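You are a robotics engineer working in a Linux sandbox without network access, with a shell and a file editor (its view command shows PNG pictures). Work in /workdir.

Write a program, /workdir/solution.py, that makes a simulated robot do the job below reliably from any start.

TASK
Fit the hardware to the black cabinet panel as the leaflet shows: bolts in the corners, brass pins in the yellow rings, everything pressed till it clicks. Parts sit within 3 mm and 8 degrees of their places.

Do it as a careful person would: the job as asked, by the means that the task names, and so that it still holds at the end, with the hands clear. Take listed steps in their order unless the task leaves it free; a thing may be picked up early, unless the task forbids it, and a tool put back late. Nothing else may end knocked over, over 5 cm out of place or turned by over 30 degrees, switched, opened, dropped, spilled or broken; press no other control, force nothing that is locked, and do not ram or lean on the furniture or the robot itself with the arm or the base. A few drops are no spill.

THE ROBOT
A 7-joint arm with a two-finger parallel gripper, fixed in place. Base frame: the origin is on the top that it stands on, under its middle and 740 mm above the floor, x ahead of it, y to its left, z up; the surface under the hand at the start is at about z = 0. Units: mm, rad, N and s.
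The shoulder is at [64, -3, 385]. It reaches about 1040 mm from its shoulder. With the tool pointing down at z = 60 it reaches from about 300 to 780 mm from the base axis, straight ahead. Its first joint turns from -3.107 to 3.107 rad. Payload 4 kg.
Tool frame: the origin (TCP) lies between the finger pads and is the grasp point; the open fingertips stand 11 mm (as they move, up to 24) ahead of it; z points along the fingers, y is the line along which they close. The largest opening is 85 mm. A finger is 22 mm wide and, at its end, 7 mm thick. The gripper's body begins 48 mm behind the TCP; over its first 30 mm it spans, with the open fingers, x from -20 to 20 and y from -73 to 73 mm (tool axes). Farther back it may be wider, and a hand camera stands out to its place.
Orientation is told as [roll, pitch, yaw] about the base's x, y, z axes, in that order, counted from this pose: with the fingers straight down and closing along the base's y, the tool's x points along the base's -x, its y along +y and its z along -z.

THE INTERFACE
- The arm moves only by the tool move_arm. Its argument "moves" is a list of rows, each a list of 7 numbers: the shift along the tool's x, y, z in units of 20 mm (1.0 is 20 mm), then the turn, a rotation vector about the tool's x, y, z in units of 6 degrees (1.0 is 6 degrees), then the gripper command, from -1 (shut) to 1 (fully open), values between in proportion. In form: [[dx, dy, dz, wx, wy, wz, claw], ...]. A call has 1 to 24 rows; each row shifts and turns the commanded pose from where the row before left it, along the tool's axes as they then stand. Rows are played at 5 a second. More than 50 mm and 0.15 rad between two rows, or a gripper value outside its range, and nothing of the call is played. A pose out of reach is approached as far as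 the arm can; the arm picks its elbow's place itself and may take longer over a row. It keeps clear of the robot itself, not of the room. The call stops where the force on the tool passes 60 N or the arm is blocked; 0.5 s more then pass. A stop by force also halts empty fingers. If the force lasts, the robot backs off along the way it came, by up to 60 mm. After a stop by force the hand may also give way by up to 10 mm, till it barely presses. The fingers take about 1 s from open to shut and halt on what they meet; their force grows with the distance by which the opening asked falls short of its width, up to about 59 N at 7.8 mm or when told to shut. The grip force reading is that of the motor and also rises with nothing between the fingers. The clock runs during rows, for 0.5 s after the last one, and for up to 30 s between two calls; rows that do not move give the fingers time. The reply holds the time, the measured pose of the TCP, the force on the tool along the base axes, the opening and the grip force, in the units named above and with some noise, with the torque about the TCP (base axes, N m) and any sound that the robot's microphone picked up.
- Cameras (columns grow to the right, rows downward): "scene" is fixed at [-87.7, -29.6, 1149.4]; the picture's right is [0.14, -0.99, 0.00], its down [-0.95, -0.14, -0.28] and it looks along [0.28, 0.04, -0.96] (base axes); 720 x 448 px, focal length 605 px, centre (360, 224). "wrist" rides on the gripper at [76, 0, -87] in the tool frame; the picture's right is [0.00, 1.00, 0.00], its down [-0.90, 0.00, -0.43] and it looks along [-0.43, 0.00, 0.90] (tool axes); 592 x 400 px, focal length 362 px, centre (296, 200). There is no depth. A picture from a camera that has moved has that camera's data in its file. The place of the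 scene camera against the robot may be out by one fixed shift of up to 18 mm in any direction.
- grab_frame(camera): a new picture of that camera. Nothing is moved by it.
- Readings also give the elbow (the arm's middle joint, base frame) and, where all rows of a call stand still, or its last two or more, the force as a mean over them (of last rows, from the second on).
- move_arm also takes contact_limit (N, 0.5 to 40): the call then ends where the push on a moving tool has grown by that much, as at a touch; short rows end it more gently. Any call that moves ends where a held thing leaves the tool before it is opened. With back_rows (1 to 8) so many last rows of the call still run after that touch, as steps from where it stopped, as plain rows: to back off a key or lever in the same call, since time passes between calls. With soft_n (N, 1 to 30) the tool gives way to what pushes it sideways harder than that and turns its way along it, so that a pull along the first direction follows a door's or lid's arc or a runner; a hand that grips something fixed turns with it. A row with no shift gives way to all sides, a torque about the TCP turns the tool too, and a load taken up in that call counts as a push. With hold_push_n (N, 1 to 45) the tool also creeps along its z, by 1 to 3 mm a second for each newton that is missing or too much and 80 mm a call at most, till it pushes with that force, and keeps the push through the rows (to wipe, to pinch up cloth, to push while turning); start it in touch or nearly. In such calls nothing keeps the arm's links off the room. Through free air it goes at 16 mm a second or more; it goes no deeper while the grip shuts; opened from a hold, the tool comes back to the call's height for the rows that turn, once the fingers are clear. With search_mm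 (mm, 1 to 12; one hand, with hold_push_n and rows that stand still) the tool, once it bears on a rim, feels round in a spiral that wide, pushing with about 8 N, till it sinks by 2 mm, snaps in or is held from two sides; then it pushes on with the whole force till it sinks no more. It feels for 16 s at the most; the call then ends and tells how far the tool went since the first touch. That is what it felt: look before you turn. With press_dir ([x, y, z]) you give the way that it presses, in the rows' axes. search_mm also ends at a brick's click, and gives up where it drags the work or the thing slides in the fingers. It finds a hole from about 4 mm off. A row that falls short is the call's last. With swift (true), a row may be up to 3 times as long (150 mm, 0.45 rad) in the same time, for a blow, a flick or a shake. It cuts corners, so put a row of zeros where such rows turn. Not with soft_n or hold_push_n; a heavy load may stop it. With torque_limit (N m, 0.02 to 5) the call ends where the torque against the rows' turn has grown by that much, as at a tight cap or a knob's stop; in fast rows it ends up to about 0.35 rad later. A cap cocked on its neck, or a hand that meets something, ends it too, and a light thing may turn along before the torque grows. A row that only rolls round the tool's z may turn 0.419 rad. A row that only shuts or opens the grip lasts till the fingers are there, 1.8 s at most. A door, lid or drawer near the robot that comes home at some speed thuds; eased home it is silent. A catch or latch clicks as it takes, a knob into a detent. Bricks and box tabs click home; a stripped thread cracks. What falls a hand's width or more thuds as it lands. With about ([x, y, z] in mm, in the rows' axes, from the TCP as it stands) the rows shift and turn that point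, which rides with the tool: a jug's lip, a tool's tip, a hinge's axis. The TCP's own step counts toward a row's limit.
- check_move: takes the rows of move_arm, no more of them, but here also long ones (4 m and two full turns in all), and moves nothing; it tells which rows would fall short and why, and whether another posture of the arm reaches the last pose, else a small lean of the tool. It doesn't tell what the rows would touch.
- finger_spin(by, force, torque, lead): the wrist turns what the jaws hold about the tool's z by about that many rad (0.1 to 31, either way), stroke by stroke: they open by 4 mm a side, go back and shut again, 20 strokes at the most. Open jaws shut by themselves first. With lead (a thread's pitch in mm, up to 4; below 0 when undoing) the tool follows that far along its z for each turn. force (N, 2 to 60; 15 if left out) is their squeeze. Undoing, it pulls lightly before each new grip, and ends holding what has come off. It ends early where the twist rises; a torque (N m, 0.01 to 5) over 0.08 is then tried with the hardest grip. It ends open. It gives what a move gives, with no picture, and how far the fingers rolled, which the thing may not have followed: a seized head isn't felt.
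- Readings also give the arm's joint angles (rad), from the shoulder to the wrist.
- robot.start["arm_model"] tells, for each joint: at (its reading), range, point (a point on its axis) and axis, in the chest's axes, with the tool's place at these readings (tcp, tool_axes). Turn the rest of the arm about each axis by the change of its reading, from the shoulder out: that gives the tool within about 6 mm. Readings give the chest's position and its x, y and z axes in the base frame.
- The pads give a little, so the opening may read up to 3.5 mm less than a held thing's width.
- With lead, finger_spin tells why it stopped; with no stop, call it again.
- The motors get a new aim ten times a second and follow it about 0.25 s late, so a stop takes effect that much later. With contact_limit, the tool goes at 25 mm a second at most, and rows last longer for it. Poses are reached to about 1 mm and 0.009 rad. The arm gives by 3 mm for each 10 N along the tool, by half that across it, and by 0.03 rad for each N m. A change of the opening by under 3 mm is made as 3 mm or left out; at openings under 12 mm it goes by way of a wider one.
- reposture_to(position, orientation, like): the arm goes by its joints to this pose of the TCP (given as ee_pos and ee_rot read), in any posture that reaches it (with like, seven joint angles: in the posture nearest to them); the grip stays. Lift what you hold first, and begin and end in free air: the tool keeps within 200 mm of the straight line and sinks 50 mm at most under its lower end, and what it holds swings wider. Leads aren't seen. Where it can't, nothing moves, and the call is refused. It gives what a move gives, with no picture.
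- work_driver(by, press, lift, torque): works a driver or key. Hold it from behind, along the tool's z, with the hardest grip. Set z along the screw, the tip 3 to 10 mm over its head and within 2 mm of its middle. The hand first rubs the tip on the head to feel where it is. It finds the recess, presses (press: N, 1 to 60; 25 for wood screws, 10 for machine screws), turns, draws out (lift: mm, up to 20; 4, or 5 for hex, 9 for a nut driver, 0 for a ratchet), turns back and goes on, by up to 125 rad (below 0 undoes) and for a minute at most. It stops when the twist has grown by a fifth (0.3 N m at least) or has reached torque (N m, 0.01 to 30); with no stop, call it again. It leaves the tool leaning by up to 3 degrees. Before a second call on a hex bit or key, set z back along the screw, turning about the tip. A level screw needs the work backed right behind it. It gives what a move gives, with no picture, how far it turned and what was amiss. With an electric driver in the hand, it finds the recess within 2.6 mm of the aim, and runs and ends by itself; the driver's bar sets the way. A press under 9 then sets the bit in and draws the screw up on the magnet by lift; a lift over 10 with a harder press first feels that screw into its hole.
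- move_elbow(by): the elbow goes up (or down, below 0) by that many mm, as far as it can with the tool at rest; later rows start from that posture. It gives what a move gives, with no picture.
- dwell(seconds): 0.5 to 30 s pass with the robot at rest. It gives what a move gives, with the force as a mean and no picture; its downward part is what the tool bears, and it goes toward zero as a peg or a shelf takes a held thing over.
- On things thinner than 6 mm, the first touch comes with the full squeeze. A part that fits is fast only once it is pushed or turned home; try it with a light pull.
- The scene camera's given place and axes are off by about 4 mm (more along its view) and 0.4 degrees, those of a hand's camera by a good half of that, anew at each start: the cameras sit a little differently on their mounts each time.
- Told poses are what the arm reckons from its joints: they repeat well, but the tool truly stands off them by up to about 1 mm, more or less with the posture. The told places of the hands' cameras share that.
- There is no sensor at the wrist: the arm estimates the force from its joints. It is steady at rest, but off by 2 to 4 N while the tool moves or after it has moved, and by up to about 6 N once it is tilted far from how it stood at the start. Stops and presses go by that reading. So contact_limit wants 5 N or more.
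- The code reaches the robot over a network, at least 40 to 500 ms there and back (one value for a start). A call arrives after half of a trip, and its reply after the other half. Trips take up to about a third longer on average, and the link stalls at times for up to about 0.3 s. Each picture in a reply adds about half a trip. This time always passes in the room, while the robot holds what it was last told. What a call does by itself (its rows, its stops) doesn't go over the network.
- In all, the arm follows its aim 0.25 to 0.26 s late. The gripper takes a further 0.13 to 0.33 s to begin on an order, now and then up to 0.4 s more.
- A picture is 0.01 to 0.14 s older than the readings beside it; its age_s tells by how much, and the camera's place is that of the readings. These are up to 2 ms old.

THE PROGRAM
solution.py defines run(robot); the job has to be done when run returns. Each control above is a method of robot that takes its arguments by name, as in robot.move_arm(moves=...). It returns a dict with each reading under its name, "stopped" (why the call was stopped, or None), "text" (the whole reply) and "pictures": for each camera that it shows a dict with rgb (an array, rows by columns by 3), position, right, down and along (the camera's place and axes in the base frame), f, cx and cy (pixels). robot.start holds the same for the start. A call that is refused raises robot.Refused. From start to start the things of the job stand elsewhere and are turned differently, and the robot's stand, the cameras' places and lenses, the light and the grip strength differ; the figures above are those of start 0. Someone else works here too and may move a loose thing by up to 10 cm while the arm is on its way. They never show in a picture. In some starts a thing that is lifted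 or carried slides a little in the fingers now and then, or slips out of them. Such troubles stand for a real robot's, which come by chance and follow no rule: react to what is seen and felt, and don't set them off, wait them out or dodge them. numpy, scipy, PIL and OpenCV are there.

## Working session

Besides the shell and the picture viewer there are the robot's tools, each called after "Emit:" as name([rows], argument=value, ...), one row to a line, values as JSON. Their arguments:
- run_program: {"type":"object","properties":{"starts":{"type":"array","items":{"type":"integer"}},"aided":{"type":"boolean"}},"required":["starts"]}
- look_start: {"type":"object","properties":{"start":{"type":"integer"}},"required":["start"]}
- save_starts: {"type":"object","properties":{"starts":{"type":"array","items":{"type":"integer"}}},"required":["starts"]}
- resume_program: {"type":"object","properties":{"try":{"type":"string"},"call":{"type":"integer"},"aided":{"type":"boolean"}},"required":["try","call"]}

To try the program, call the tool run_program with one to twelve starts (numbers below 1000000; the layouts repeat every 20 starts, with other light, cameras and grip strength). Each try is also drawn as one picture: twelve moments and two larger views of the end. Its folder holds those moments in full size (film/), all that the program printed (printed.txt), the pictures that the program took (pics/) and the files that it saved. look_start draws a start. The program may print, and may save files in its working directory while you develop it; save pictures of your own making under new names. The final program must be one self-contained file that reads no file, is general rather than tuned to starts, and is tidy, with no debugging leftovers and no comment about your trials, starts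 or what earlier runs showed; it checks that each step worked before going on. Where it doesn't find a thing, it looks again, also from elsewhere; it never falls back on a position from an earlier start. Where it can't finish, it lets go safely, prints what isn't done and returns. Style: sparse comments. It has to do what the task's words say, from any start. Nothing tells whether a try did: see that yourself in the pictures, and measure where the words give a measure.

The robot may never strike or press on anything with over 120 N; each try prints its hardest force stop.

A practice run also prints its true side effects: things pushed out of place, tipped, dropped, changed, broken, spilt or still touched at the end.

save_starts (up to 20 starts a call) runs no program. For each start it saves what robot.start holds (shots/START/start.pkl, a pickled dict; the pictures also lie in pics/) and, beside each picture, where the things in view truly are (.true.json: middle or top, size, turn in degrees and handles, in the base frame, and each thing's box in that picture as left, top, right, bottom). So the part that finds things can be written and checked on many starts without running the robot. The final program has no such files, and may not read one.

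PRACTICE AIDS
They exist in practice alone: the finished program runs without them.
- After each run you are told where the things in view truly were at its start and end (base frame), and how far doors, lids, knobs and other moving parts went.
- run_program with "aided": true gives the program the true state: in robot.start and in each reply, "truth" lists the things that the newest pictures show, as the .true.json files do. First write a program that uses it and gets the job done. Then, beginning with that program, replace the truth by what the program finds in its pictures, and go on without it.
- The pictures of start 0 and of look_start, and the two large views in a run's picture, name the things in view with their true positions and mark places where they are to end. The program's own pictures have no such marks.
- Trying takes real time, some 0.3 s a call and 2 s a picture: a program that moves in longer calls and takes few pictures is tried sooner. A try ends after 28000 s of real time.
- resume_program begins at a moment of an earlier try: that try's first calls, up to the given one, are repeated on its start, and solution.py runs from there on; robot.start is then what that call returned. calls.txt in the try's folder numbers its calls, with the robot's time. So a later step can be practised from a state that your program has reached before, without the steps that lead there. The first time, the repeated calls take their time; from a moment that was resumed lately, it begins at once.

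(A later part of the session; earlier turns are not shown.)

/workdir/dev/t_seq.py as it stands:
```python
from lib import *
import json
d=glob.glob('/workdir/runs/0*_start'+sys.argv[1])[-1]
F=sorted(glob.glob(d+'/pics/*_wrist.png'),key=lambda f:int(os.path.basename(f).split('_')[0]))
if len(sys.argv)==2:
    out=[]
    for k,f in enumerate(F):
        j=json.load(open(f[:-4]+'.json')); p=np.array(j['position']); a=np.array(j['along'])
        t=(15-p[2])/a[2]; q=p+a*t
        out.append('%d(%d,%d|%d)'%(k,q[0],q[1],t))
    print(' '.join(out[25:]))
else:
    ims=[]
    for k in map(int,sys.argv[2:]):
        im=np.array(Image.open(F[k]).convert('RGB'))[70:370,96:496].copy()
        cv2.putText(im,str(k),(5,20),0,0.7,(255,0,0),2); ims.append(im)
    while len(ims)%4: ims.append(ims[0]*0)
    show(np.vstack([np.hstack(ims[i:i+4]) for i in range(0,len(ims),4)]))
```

Emit:
run_program(starts=[507,509,510,511])

```text
start 507: the program ran to its end; ended at 2545 s after 1458 calls; force stops 0; side effects: none; picture: runs/032_start507/film.png
truly, at the start (base frame, mm): wooden dowel middle [355.0, 444.0, 19.0], turned -68.0 degrees; wooden dowel middle [447.0, 481.0, 19.0], turned 33.0 degrees; wooden dowel middle [180.0, 153.0, 19.0], turned 77.0 degrees; wooden dowel middle [348.0, 419.0, 19.0], turned -45.0 degrees; connecting bolt middle [245.0, 515.0, 39.0], turned -90.0 degrees; connecting bolt middle [245.0, 470.0, 39.0], turned -90.0 degrees; connecting bolt middle [245.0, 425.0, 39.0], turned -90.0 degrees; connecting bolt middle [245.0, 380.0, 39.0], turned -90.0 degrees; brass shelf pin middle [341.0, 529.0, 20.0], turned 118.0 degrees; brass shelf pin middle [144.0, 585.0, 5.0], turned 44.0 degrees; back panel clip middle [310.0, 435.0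, 31.0], turned -90.0 degrees; back panel clip middle [341.0, 369.0, 22.0], turned 107.0 degrees; cross plate middle [98.0, -248.0, 10.0], turned -16.0 degrees; door hinge middle [301.0, -160.0, 28.0], turned -90.0 degrees; door hinge middle [250.0, -336.0, 21.0], turned -173.0 degrees; hinge cover middle [423.0, -160.0, 32.0], turned -90.0 degrees
truly, at the end (base frame, mm): wooden dowel middle [351.0, 309.0, 36.0], turned 33.0 degrees; wooden dowel middle [291.0, 309.0, 36.0], turned 76.0 degrees; connecting bolt middle [239.0, 309.0, 45.0], turned -135.0 degrees; brass shelf pin middle [238.0, 120.0, 36.0], turned 47.0 degrees; cross plate middle [238.0, 242.0, 33.0], turned 90.0 degrees; door hinge middle [209.0, 242.0, 43.0], turned -90.0 degrees; door hinge middle [209.0, -2.0, 43.0], turned -90.0 degrees; hinge cover middle [238.0, 242.0, 56.0], turned -90.0 degrees; hardware kit board middle [305.0, 120.0, 15.0], turned -90.0 degrees; cabinet panel middle [331.0, 120.0, 24.0], turned -90.0 degrees; hardware leaflet middle [608.0, 110.0, 133.0], turned -89.0 degrees
dowel: the part has slipped out
dowel: the part has slipped out
pin: the fingers did not find the part
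pin: the fingers did not find the part
pin: the part has slipped out
All parts are fitted.

start 509: the program ran to its end; ended at 2340 s after 1451 calls; force stops 1, the hardest at 60 N; side effects: none; picture: runs/032_start509/film.png
truly, at the start (base frame, mm): wooden dowel middle [187.0, 618.0, 4.0], turned 89.0 degrees; wooden dowel middle [132.0, 578.0, 4.0], turned 167.0 degrees; wooden dowel middle [364.0, 401.0, 19.0], turned -53.0 degrees; wooden dowel middle [430.0, 387.0, 19.0], turned -91.0 degrees; back panel clip middle [350.0, 482.0, 22.0], turned 83.0 degrees; back panel clip middle [310.0, 428.0, 31.0], turned -90.0 degrees; cross plate middle [180.0, -286.0, 10.0], turned 5.0 degrees; door hinge middle [301.0, -110.0, 28.0], turned -90.0 degrees; door hinge middle [272.0, -186.0, 26.0], turned 94.0 degrees; hinge cover middle [423.0, -110.0, 32.0], turned -90.0 degrees; hinge cover middle [423.0, -210.0, 32.0], turned -90.0 degrees; wall hanger middle [488.0, 603.0, 18.0], turned -37.0 degrees; hanger cover middle [405.0, 450.0, 25.0], turned -90.0 degrees; hardware leaflet middle [591.0, 89.0, 133.0], turned -90.0 degrees; cabinet panel middle [330.0, 170.0, 24.0], turned -90.0 degrees; hardware kit board middle [305.0, 170.0, 15.0], turned -90.0 degrees
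truly, at the end (base frame, mm): wooden dowel middle [351.0, -20.0, 37.0], turned 75.0 degrees; connecting bolt middle [402.0, -20.0, 45.0], turned 90.0 degrees; brass shelf pin middle [397.0, 169.0, 36.0], turned -17.0 degrees; back panel clip middle [429.0, 114.0, 37.0], turned -90.0 degrees; back panel clip middle [429.0, 279.0, 37.0], turned 90.0 degrees; cross plate middle [238.0, 47.0, 33.0], turned 90.0 degrees; cross plate middle [238.0, 291.0, 33.0], turned -90.0 degrees; door hinge middle [209.0, 291.0, 43.0], turned -90.0 degrees; door hinge middle [209.0, 48.0, 43.0], turned -91.0 degrees; hinge cover middle [238.0, 291.0, 56.0], turned 90.0 degrees; hinge cover middle [238.0, 47.0, 56.0], turned -91.0 degrees; wall hanger middle [418.0, 34.0, 37.0], turned -90.0 degrees; hanger cover middle [397.0, 34.0, 43.0], turned -90.0 degrees; cabinet panel middle [331.0, 169.0, 24.0], turned -90.0 degrees; hardware kit board middle [305.0, 170.0, 15.0], turned -90.0 degrees; hardware leaflet middle [591.0, 89.0, 133.0], turned -90.0 degrees
dowel: the part has slipped out
dowel: the part has slipped out
pin: the part has slipped out
All parts are fitted.

start 510: the program ran to its end; ended at 1772 s after 1231 calls; force stops 0; side effects: none; picture: runs/032_start510/film.png
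truly, at the start (base frame, mm): wooden dowel middle [285.0, 272.0, 19.0], turned -55.0 degrees; wooden dowel middle [224.0, 308.0, 19.0], turned -150.0 degrees; back panel clip middle [310.0, 185.0, 31.0], turned -90.0 degrees; cross plate middle [93.0, -522.0, 10.0], turned -137.0 degrees; cross plate middle [227.0, -601.0, 10.0], turned -35.0 degrees; door hinge middle [301.0, -410.0, 28.0], turned -90.0 degrees; door hinge middle [301.0, -510.0, 28.0], turned -90.0 degrees; hinge cover middle [423.0, -410.0, 32.0], turned -90.0 degrees; hinge cover middle [423.0, -510.0, 32.0], turned -90.0 degrees; wall hanger middle [464.0, 180.0, 29.0], turned -159.0 degrees; hanger cover middle [358.0, 182.0, 25.0], turned -12.0 degrees; hardware leaflet middle [599.0, -148.0, 133.0], turned -89.0 degrees; cabinet panel middle [330.0, -130.0, 24.0], turned -90.0 degrees; hardware kit board middle [305.0, -130.0, 15.0], turned -90.0 degrees
truly, at the end (base frame, mm): wooden dowel middle [291.0, -320.0, 36.0], turned -75.0 degrees; wooden dowel middle [351.0, -320.0, 36.0], turned -45.0 degrees; connecting bolt middle [238.0, -319.0, 45.0], turned 150.0 degrees; connecting bolt middle [403.0, -320.0, 45.0], turned -162.0 degrees; back panel clip middle [429.0, -186.0, 37.0], turned 90.0 degrees; cross plate middle [238.0, -253.0, 33.0], turned 90.0 degrees; door hinge middle [209.0, -9.0, 43.0], turned -90.0 degrees; door hinge middle [209.0, -253.0, 43.0], turned -90.0 degrees; hinge cover middle [238.0, -253.0, 56.0], turned 90.0 degrees; wall hanger middle [418.0, -266.0, 37.0], turned -90.0 degrees; hanger cover middle [397.0, -266.0, 43.0], turned -90.0 degrees; cabinet panel middle [331.0, -131.0, 24.0], turned -90.0 degrees; hardware kit board middle [305.0, -130.0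, 15.0], turned -90.0 degrees; hardware leaflet middle [599.0, -148.0, 133.0], turned -89.0 degrees
All parts are fitted.

start 511: the program ran to its end; ended at 1781 s after 1287 calls; force stops 1, the hardest at 60 N; side effects: none; picture: runs/032_start511/film.png
truly, at the start (base frame, mm): wooden dowel middle [346.0, 240.0, 19.0], turned -98.0 degrees; wooden dowel middle [126.0, 316.0, 4.0], turned 160.0 degrees; wooden dowel middle [448.0, 103.0, 19.0], turned 55.0 degrees; brass shelf pin middle [179.0, 300.0, 20.0], turned 151.0 degrees; back panel clip middle [353.0, 95.0, 22.0], turned 86.0 degrees; back panel clip middle [310.0, 128.0, 31.0], turned -90.0 degrees; cross plate middle [185.0, -410.0, 27.0], turned -90.0 degrees; cross plate middle [131.0, -480.0, 10.0], turned 90.0 degrees; door hinge middle [301.0, -410.0, 28.0], turned -90.0 degrees; door hinge middle [251.0, -562.0, 20.0], turned -46.0 degrees; hinge cover middle [423.0, -410.0, 32.0], turned -90.0 degrees; hinge cover middle [423.0, -510.0, 32.0], turned -90.0 degrees; wall hanger middle [435.0, 207.0, 29.0], turned -96.0 degrees; hanger cover middle [405.0, 150.0, 25.0], turned -90.0 degrees
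truly, at the end (base frame, mm): connecting bolt middle [238.0, 59.0, 45.0], turned -134.0 degrees; brass shelf pin middle [237.0, -130.0, 36.0], turned -14.0 degrees; brass shelf pin middle [396.0, -130.0, 36.0], turned -58.0 degrees; back panel clip middle [428.0, -185.0, 37.0], turned 90.0 degrees; back panel clip middle [428.0, -20.0, 37.0], turned 90.0 degrees; cross plate middle [237.0, -9.0, 33.0], turned -90.0 degrees; cross plate middle [237.0, -252.0, 33.0], turned 90.0 degrees; door hinge middle [208.0, -253.0, 43.0], turned -90.0 degrees; door hinge middle [208.0, -8.0, 43.0], turned -90.0 degrees; hinge cover middle [237.0, -252.0, 56.0], turned -90.0 degrees; hinge cover middle [237.0, -8.0, 56.0], turned 89.0 degrees; wall hanger middle [418.0, -265.0, 37.0], turned -90.0 degrees; hanger cover middle [396.0, -265.0, 43.0], turned -90.0 degrees; cabinet panel middle [330.0, -130.0, 24.0], turned -90.0 degrees; hardware kit board middle [305.0, -130.0, 15.0], turned -90.0 degrees; hardware leaflet middle [608.0, -186.0, 133.0], turned -89.0 degrees
All parts are fitted.
```

```bash
cd /workdir; python dev/verify.py '032_*'; cp /tmp/a.png /tmp/sheets/032.png
```

```text
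507 after survey 0 views; hinge cover[-0.3  0.6  2. ] s0.78 | worst xy 0.7 z 2.0 deg 2.2 support 0.59
509 after survey 0 views; | worst xy 0.7 z 1.7 deg 3.2 support 0.59
510 after survey 0 views; | worst xy 1.1 z 2.0 deg 3.0 support 0.56
511 after survey 0 views; | worst xy 1.0 z 1.7 deg 4.1 support 0.56
```

View /tmp/a.png

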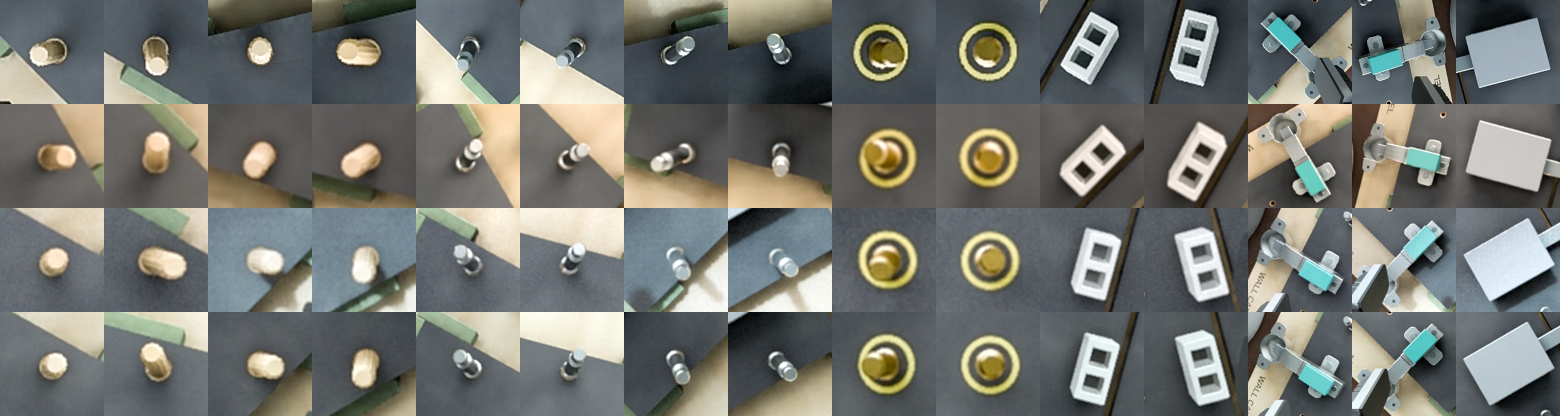

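Emit:
run_program(starts=[512,515,518,519])

```text
start 512: the program ran to its end; ended at 2073 s after 1098 calls; force stops 1, the hardest at 60 N; side effects: none; picture: runs/033_start512/film.png
truly, at the start (base frame, mm): wooden dowel middle [185.0, 265.0, 30.0], turned -90.0 degrees; wooden dowel middle [173.0, 298.0, 19.0], turned 7.0 degrees; wooden dowel middle [181.0, -29.0, 19.0], turned -24.0 degrees; connecting bolt middle [245.0, 265.0, 39.0], turned -90.0 degrees; connecting bolt middle [245.0, 220.0, 39.0], turned -90.0 degrees; connecting bolt middle [245.0, 175.0, 39.0], turned -90.0 degrees; connecting bolt middle [245.0, 130.0, 39.0], turned -90.0 degrees; brass shelf pin middle [391.0, 274.0, 20.0], turned 127.0 degrees; brass shelf pin middle [155.0, 274.0, 20.0], turned 99.0 degrees; back panel clip middle [310.0, 185.0, 31.0], turned -90.0 degrees; back panel clip middle [310.0, 128.0, 31.0], turned -90.0 degrees; cross plate middle [185.0, -410.0, 27.0], turned -90.0 degrees; cross plate middle [144.0, -505.0, 25.0], turned -73.0 degrees; door hinge middle [301.0, -410.0, 28.0], turned -90.0 degrees; door hinge middle [305.0, -557.0, 26.0], turned -107.0 degrees; hinge cover middle [423.0, -410.0, 32.0], turned -90.0 degrees
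truly, at the end (base frame, mm): connecting bolt middle [238.0, 59.0, 45.0], turned -120.0 degrees; connecting bolt middle [402.0, 59.0, 45.0], turned -149.0 degrees; connecting bolt middle [238.0, -319.0, 45.0], turned 150.0 degrees; brass shelf pin middle [396.0, -130.0, 36.0], turned 2.0 degrees; brass shelf pin middle [237.0, -130.0, 36.0], turned -15.0 degrees; back panel clip middle [428.0, -185.0, 37.0], turned 90.0 degrees; back panel clip middle [428.0, -20.0, 37.0], turned 90.0 degrees; cross plate middle [237.0, -8.0, 33.0], turned -90.0 degrees; cross plate middle [237.0, -252.0, 33.0], turned -90.0 degrees; door hinge middle [208.0, -8.0, 43.0], turned -90.0 degrees; door hinge middle [208.0, -252.0, 43.0], turned -90.0 degrees; hinge cover middle [237.0, -252.0, 56.0], turned -90.0 degrees; hinge cover middle [237.0, -8.0, 56.0], turned -91.0 degrees; hanger cover middle [396.0, -265.0, 43.0], turned -91.0 degrees; cabinet panel middle [330.0, -130.0, 24.0], turned -90.0 degrees; hardware kit board middle [305.0, -130.0, 15.0], turned -90.0 degrees
All parts are fitted.

start 515: the program ran to its end; ended at 2371 s after 1387 calls; force stops 0; side effects: none; picture: runs/033_start515/film.png
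truly, at the start (base frame, mm): wooden dowel middle [273.0, 573.0, 19.0], turned -47.0 degrees; wooden dowel middle [449.0, 501.0, 19.0], turned 59.0 degrees; wooden dowel middle [314.0, 395.0, 19.0], turned 56.0 degrees; wooden dowel middle [428.0, 407.0, 19.0], turned -11.0 degrees; connecting bolt middle [245.0, 565.0, 39.0], turned -90.0 degrees; connecting bolt middle [245.0, 520.0, 39.0], turned -90.0 degrees; connecting bolt middle [245.0, 475.0, 39.0], turned -90.0 degrees; connecting bolt middle [245.0, 430.0, 39.0], turned -90.0 degrees; brass shelf pin middle [216.0, 629.0, 5.0], turned 31.0 degrees; brass shelf pin middle [411.0, 519.0, 20.0], turned -21.0 degrees; back panel clip middle [310.0, 485.0, 31.0], turned -90.0 degrees; back panel clip middle [353.0, 434.0, 22.0], turned -69.0 degrees; cross plate middle [135.0, -240.0, 17.0], turned 108.0 degrees; cross plate middle [193.0, -275.0, 17.0], turned 114.0 degrees; door hinge middle [301.0, -110.0, 28.0], turned -90.0 degrees; door hinge middle [301.0, -210.0, 28.0], turned -90.0 degrees
truly, at the end (base frame, mm): wooden dowel middle [291.0, -19.0, 36.0], turned 50.0 degrees; wooden dowel middle [291.0, 359.0, 36.0], turned -88.0 degrees; wooden dowel middle [351.0, -19.0, 36.0], turned 152.0 degrees; wooden dowel middle [351.0, 359.0, 36.0], turned -117.0 degrees; connecting bolt middle [402.0, -19.0, 45.0], turned 164.0 degrees; connecting bolt middle [239.0, 359.0, 46.0], turned -148.0 degrees; connecting bolt middle [239.0, -19.0, 45.0], turned -164.0 degrees; connecting bolt middle [403.0, 359.0, 46.0], turned -166.0 degrees; brass shelf pin middle [238.0, 170.0, 36.0], turned -120.0 degrees; brass shelf pin middle [397.0, 170.0, 36.0], turned 78.0 degrees; back panel clip middle [429.0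, 280.0, 37.0], turned 90.0 degrees; back panel clip middle [429.0, 115.0, 37.0], turned -90.0 degrees; cross plate middle [238.0, 48.0, 33.0], turned -90.0 degrees; cross plate middle [238.0, 292.0, 33.0], turned 90.0 degrees; door hinge middle [209.0, 292.0, 43.0], turned -90.0 degrees; door hinge middle [209.0, 48.0, 43.0], turned -90.0 degrees
dowel: the part has slipped out
All parts are fitted.

start 518: the program ran to its end; ended at 3225 s after 1713 calls; force stops 2, the hardest at 60 N; side effects: none; picture: runs/033_start518/film.png
truly, at the start (base frame, mm): wooden dowel middle [372.0, 576.0, 19.0], turned 74.0 degrees; wooden dowel middle [354.0, 519.0, 19.0], turned -80.0 degrees; wooden dowel middle [378.0, 390.0, 19.0], turned 21.0 degrees; back panel clip middle [310.0, 485.0, 31.0], turned -90.0 degrees; back panel clip middle [342.0, 432.0, 22.0], turned -23.0 degrees; cross plate middle [192.0, -182.0, 25.0], turned 161.0 degrees; door hinge middle [307.0, -165.0, 26.0], turned -92.0 degrees; hinge cover middle [423.0, -110.0, 32.0], turned -90.0 degrees; hinge cover middle [423.0, -210.0, 32.0], turned -90.0 degrees; wall hanger middle [237.0, 606.0, 29.0], turned 89.0 degrees; hanger cover middle [405.0, 450.0, 25.0], turned -90.0 degrees; hardware leaflet middle [599.0, 131.0, 133.0], turned -90.0 degrees
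truly, at the end (base frame, mm): brass shelf pin middle [237.0, 170.0, 36.0], turned 63.0 degrees; brass shelf pin middle [396.0, 170.0, 36.0], turned -27.0 degrees; back panel clip middle [428.0, 280.0, 37.0], turned 90.0 degrees; back panel clip middle [428.0, 115.0, 37.0], turned -90.0 degrees; cross plate middle [237.0, 48.0, 33.0], turned 90.0 degrees; cross plate middle [237.0, 292.0, 33.0], turned -90.0 degrees; door hinge middle [208.0, 48.0, 43.0], turned -90.0 degrees; door hinge middle [208.0, 292.0, 43.0], turned -90.0 degrees; hinge cover middle [237.0, 292.0, 56.0], turned 90.0 degrees; hinge cover middle [237.0, 48.0, 56.0], turned -90.0 degrees; wall hanger middle [418.0, 35.0, 37.0], turned -90.0 degrees; hanger cover middle [396.0, 35.0, 43.0], turned -90.0 degrees; cabinet panel middle [330.0, 170.0, 24.0], turned -90.0 degrees; hardware kit board middle [305.0, 170.0, 15.0], turned -90.0 degrees; hardware leaflet middle [599.0, 131.0, 133.0], turned -90.0 degrees
All parts are fitted.

start 519: the program ran to its end; ended at 1792 s after 1235 calls; force stops 1, the hardest at 60 N; side effects: none; picture: runs/033_start519/film.png
truly, at the start (base frame, mm): wooden dowel middle [447.0, 400.0, 19.0], turned 0.0 degrees; wooden dowel middle [319.0, 448.0, 19.0], turned 41.0 degrees; wooden dowel middle [185.0, 325.0, 30.0], turned -90.0 degrees; wooden dowel middle [345.0, 323.0, 19.0], turned -16.0 degrees; connecting bolt middle [245.0, 415.0, 39.0], turned -90.0 degrees; connecting bolt middle [245.0, 370.0, 39.0], turned -90.0 degrees; connecting bolt middle [245.0, 325.0, 39.0], turned -90.0 degrees; connecting bolt middle [245.0, 280.0, 39.0], turned -90.0 degrees; brass shelf pin middle [462.0, 257.0, 20.0], turned 26.0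 degrees; brass shelf pin middle [468.0, 369.0, 20.0], turned 58.0 degrees; back panel clip middle [310.0, 335.0, 31.0], turned -90.0 degrees; back panel clip middle [390.0, 247.0, 22.0], turned 116.0 degrees; cross plate middle [103.0, -400.0, 10.0], turned -157.0 degrees; cross plate middle [219.0, -422.0, 17.0], turned 36.0 degrees; door hinge middle [301.0, -260.0, 28.0], turned -90.0 degrees; hinge cover middle [423.0, -260.0, 32.0], turned -90.0 degrees
truly, at the end (base frame, mm): wooden dowel middle [290.0, 209.0, 36.0], turned -135.0 degrees; connecting bolt middle [402.0, -169.0, 45.0], turned 119.0 degrees; connecting bolt middle [238.0, 208.0, 45.0], turned -135.0 degrees; connecting bolt middle [402.0, 208.0, 46.0], turned 15.0 degrees; back panel clip middle [428.0, -36.0, 37.0], turned 90.0 degrees; cross plate middle [237.0, 142.0, 33.0], turned 90.0 degrees; cross plate middle [237.0, -102.0, 33.0], turned -90.0 degrees; door hinge middle [208.0, 142.0, 43.0], turned -90.0 degrees; door hinge middle [208.0, -102.0, 43.0], turned -90.0 degrees; hinge cover middle [237.0, -102.0, 56.0], turned -90.0 degrees; hinge cover middle [237.0, 142.0, 56.0], turned -90.0 degrees; wall hanger middle [418.0, -116.0, 37.0], turned -90.0 degrees; hanger cover middle [396.0, -116.0, 43.0], turned -90.0 degrees; hardware kit board middle [305.0, 20.0, 15.0], turned -90.0 degrees; cabinet panel middle [330.0, 20.0, 24.0], turned -90.0 degrees; hardware leaflet middle [598.0, -4.0, 133.0], turned -93.0 degrees
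All parts are fitted.
```

```bash
cd /workdir; md5sum solution.py; python dev/verify.py '033_*'; cp /tmp/a.png /tmp/sheets/033.png; cat runs/03[0-3]_*/printed.txt | sed 's/^[a-z ]*: //' | sort | uniq -c; grep -l "slipped out" runs/03[0-3]_*/printed.txt | wc -l; cd dev; python t_seq.py 518
```

```text
745986edb290247455c10f158ac5f8ec  solution.py
512 after survey 0 views; | worst xy 0.7 z 1.5 deg 1.4 support 0.61
515 after survey 0 views; | worst xy 0.6 z 1.2 deg 5.5 support 0.61
518 after survey 0 views; | worst xy 0.8 z 1.9 deg 6.9 support 0.56
519 after survey 4 views; | worst xy 1.0 z 1.7 deg 3.8 support 0.47
     20 All parts are fitted.
      4 the fingers did not find the part
      1 the fingers met something
      2 the part does not go in
     15 the part has slipped out
      1 the part is not where it was
9
25(450,502|166) 26(452,499|166) 27(179,425|180) 28(191,428|182) 29(185,430|172) 30(287,360|173) 31(290,358|178) 32(379,389|169) 33(377,392|168) 34(373,399|159) 35(368,437|226) 36(367,427|236) 37(345,349|188) 38(358,362|189) 39(359,351|196) 40(351,374|196) 41(334,405|168) 42(336,402|168) 43(335,406|156) 44(349,100|165) 45(340,106|190) 46(350,88|190) 47(373,164|229) 48(343,353|178) 49(345,356|186) 50(352,518|169) 51(354,519|169) 52(362,521|158) 53(347,94|166) 54(357,110|191) 55(338,99|190) 56(384,157|229) 57(279,-19|177) 58(284,-18|185) 59(368,576|169) 60(371,575|169) 61(348,583|157) 62(313,261|166) 63(313,231|189) 64(322,247|189) 65(312,310|229) 66(343,-17|175) 67(347,-17|185) 68(231,516|198) 69(252,512|198) 70(243,520|172) 71(234,360|172) 72(238,358|179) 73(251,421|198) 74(246,441|199) 75(243,431|173) 76(400,360|173) 77(401,358|181) 78(250,464|199) 79(250,485|199) 80(238,464|179) 81(210,-19|184) 82(217,-17|190) 83(231,565|199) 84(250,555|198) 85(244,565|173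) 86(402,-17|173) 87(401,-19|180) 88(452,498|167) 89(454,501|167) 90(465,515|158) 91(310,224|165) 92(310,252|186) 93(301,235|186) 94(308,294|220) 95(219,154|181) 96(222,157|194) 97(460,590|165) 98(463,592|166) 99(459,586|158) 100(313,231|166) 101(312,227|187) 102(322,245|187) 103(312,292|220) 104(382,148|182) 105(384,150|199) 106(389,161|185) 107(404,170|184) 108(405,161|191) 109(398,183|192) 110(409,190|178) 111(313,223|164) 112(328,171|257) 113(307,250|187) 114(308,230|186) 115(312,291|219) 116(383,149|181) 117(385,152|196) 118(389,161|184) 119(404,170|183) 120(405,163|191) 121(397,184|191) 122(377,189|177) 123(312,223|165) 124(312,250|187) 125(303,233|187) 126(312,259|196) 127(371,129|198) 128(373,133|215) 129(396,162|181) 130(400,176|181) 131(394,160|177) 132(312,234|164) 133(328,170|258) 134(439,-279|260) 135(438,-129|260) 136(438,70|260) 137(438,270|260) 138(449,469|259) 139(449,609|259) 140(308,611|259) 141(308,470|259) 142(168,611|259) 143(169,470|259) 144(178,270|259) 145(179,70|259) 146(168,-129|260) 147(169,-279|260) 148(309,-279|260) 149(308,-129|260) 150(309,70|259) 151(308,269|259) 152(246,167|193) 153(238,192|193) 154(517,659|227) 155(518,514|227) 156(518,-64|229) 157(518,-210|229) 158(518,-354|229) 159(387,-355|230) 160(387,-210|230) 161(387,-65|230) 162(387,80|229) 163(388,224|229) 164(388,370|228) 165(388,515|228) 166(388,659|228) 167(258,660|228) 168(259,515|229) 169(258,370|229) 170(258,225|230) 171(257,80|230) 172(256,-64|230) 173(259,-210|229) 174(259,-354|230) 175(129,-355|229) 176(128,-210|230) 177(129,-65|229) 178(129,79|228) 179(128,224|228) 180(128,369|228) 181(128,513|227) 182(128,659|228) 183(17,658|227) 184(18,514|228) 185(18,-64|229) 186(18,-209|230) 187(19,-354|230) 188(325,237|188) 189(311,253|189) 190(336,237|186) 191(338,258|187) 192(329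,295|220) 193(380,154|180) 194(382,157|192) 195(307,477|187) 196(317,487|187) 197(309,487|172) 198(426,278|172) 199(426,282|181) 200(340,435|178) 201(336,430|179) 202(340,431|160) 203(378,150|205) 204(341,86|206) 205(366,100|205) 206(390,77|215) 207(427,79|187) 208(427,87|195) 209(192,-186|188) 210(197,-176|188) 211(192,-175|182) 212(315,125|268) 213(315,226|208) 214(327,246|207) 215(320,241|188) 216(236,293|169) 217(237,292|175) 218(294,-289|172) 219(291,-291|170) 220(293,-290|158) 221(345,242|181) 222(336,254|208) 223(336,228|208) 224(303,217|211) 225(236,6|186) 226(236,17|190) 227(305,-170|220) 228(310,-160|219) 229(341,-164|160) 230(235,292|174) 231(231,292|185) 232(95,-223|201) 233(90,-221|200) 234(98,-211|139) 235(322,283|176) 236(339,254|240) 237(340,228|239) 238(344,247|192) 239(209,48|183) 240(214,48|194) 241(413,-109|188) 242(426,-115|188) 243(420,-107|173) 244(230,291|187) 245(225,291|201) 246(413,-208|188) 247(426,-216|188) 248(409,-207|178) 249(198,48|198) 250(199,49|212) 251(231,607|215) 252(240,602|215) 253(253,606|172) 254(394,34|171) 255(391,34|180) 256(397,450|198) 257(405,445|197) 258(410,449|158) 259(391,35|182) 260(392,36|180) 261(259,310|220) 262(388,311|220) 263(389,171|219) 264(389,31|219) 265(259,30|219) 266(260,170|219)
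```

View /tmp/sheets/033.png

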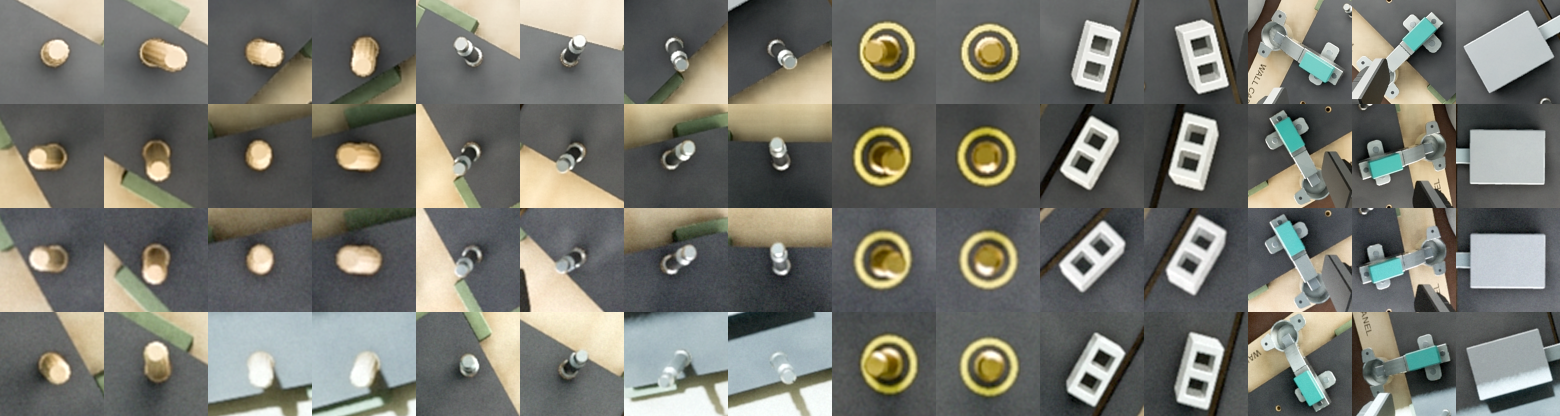

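```bash
cd /workdir/dev; python t_seq.py 518 103 104 105 106 116 117 118 127 128 129 193 194 35 36 37 41
```

```text
(no output)
```

View /tmp/a.png

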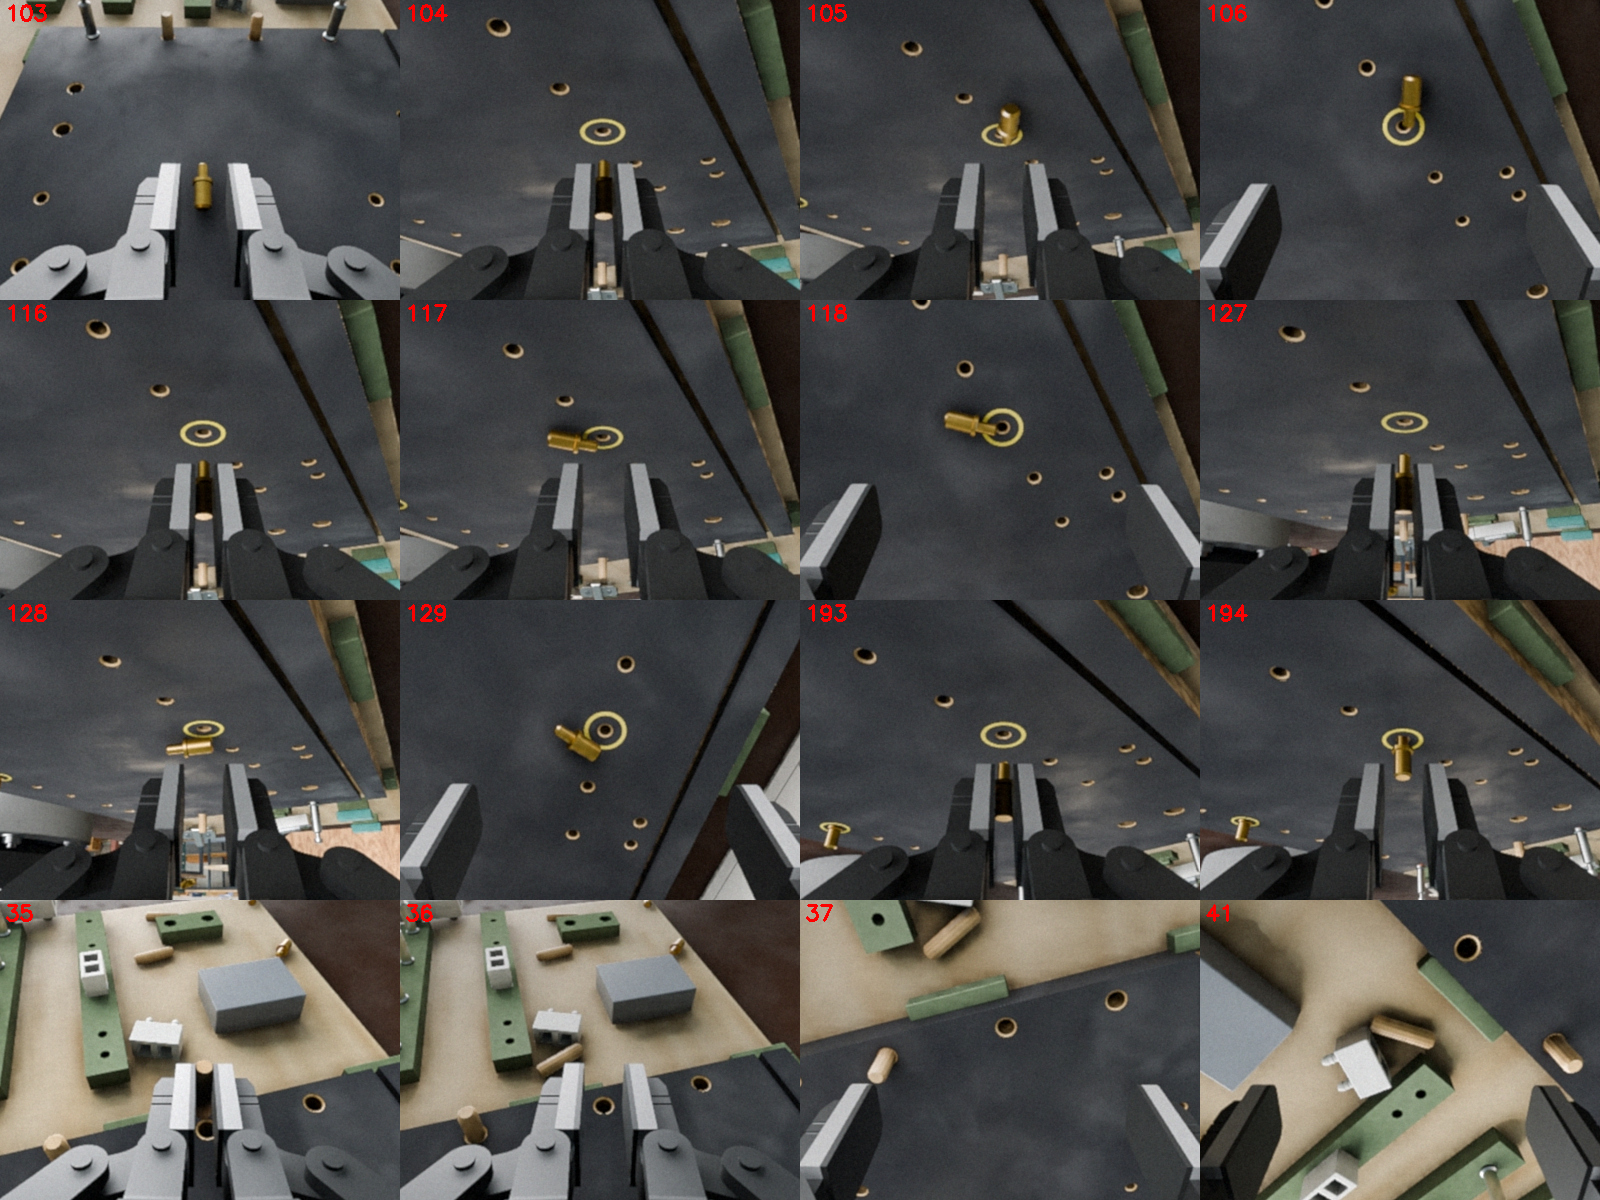

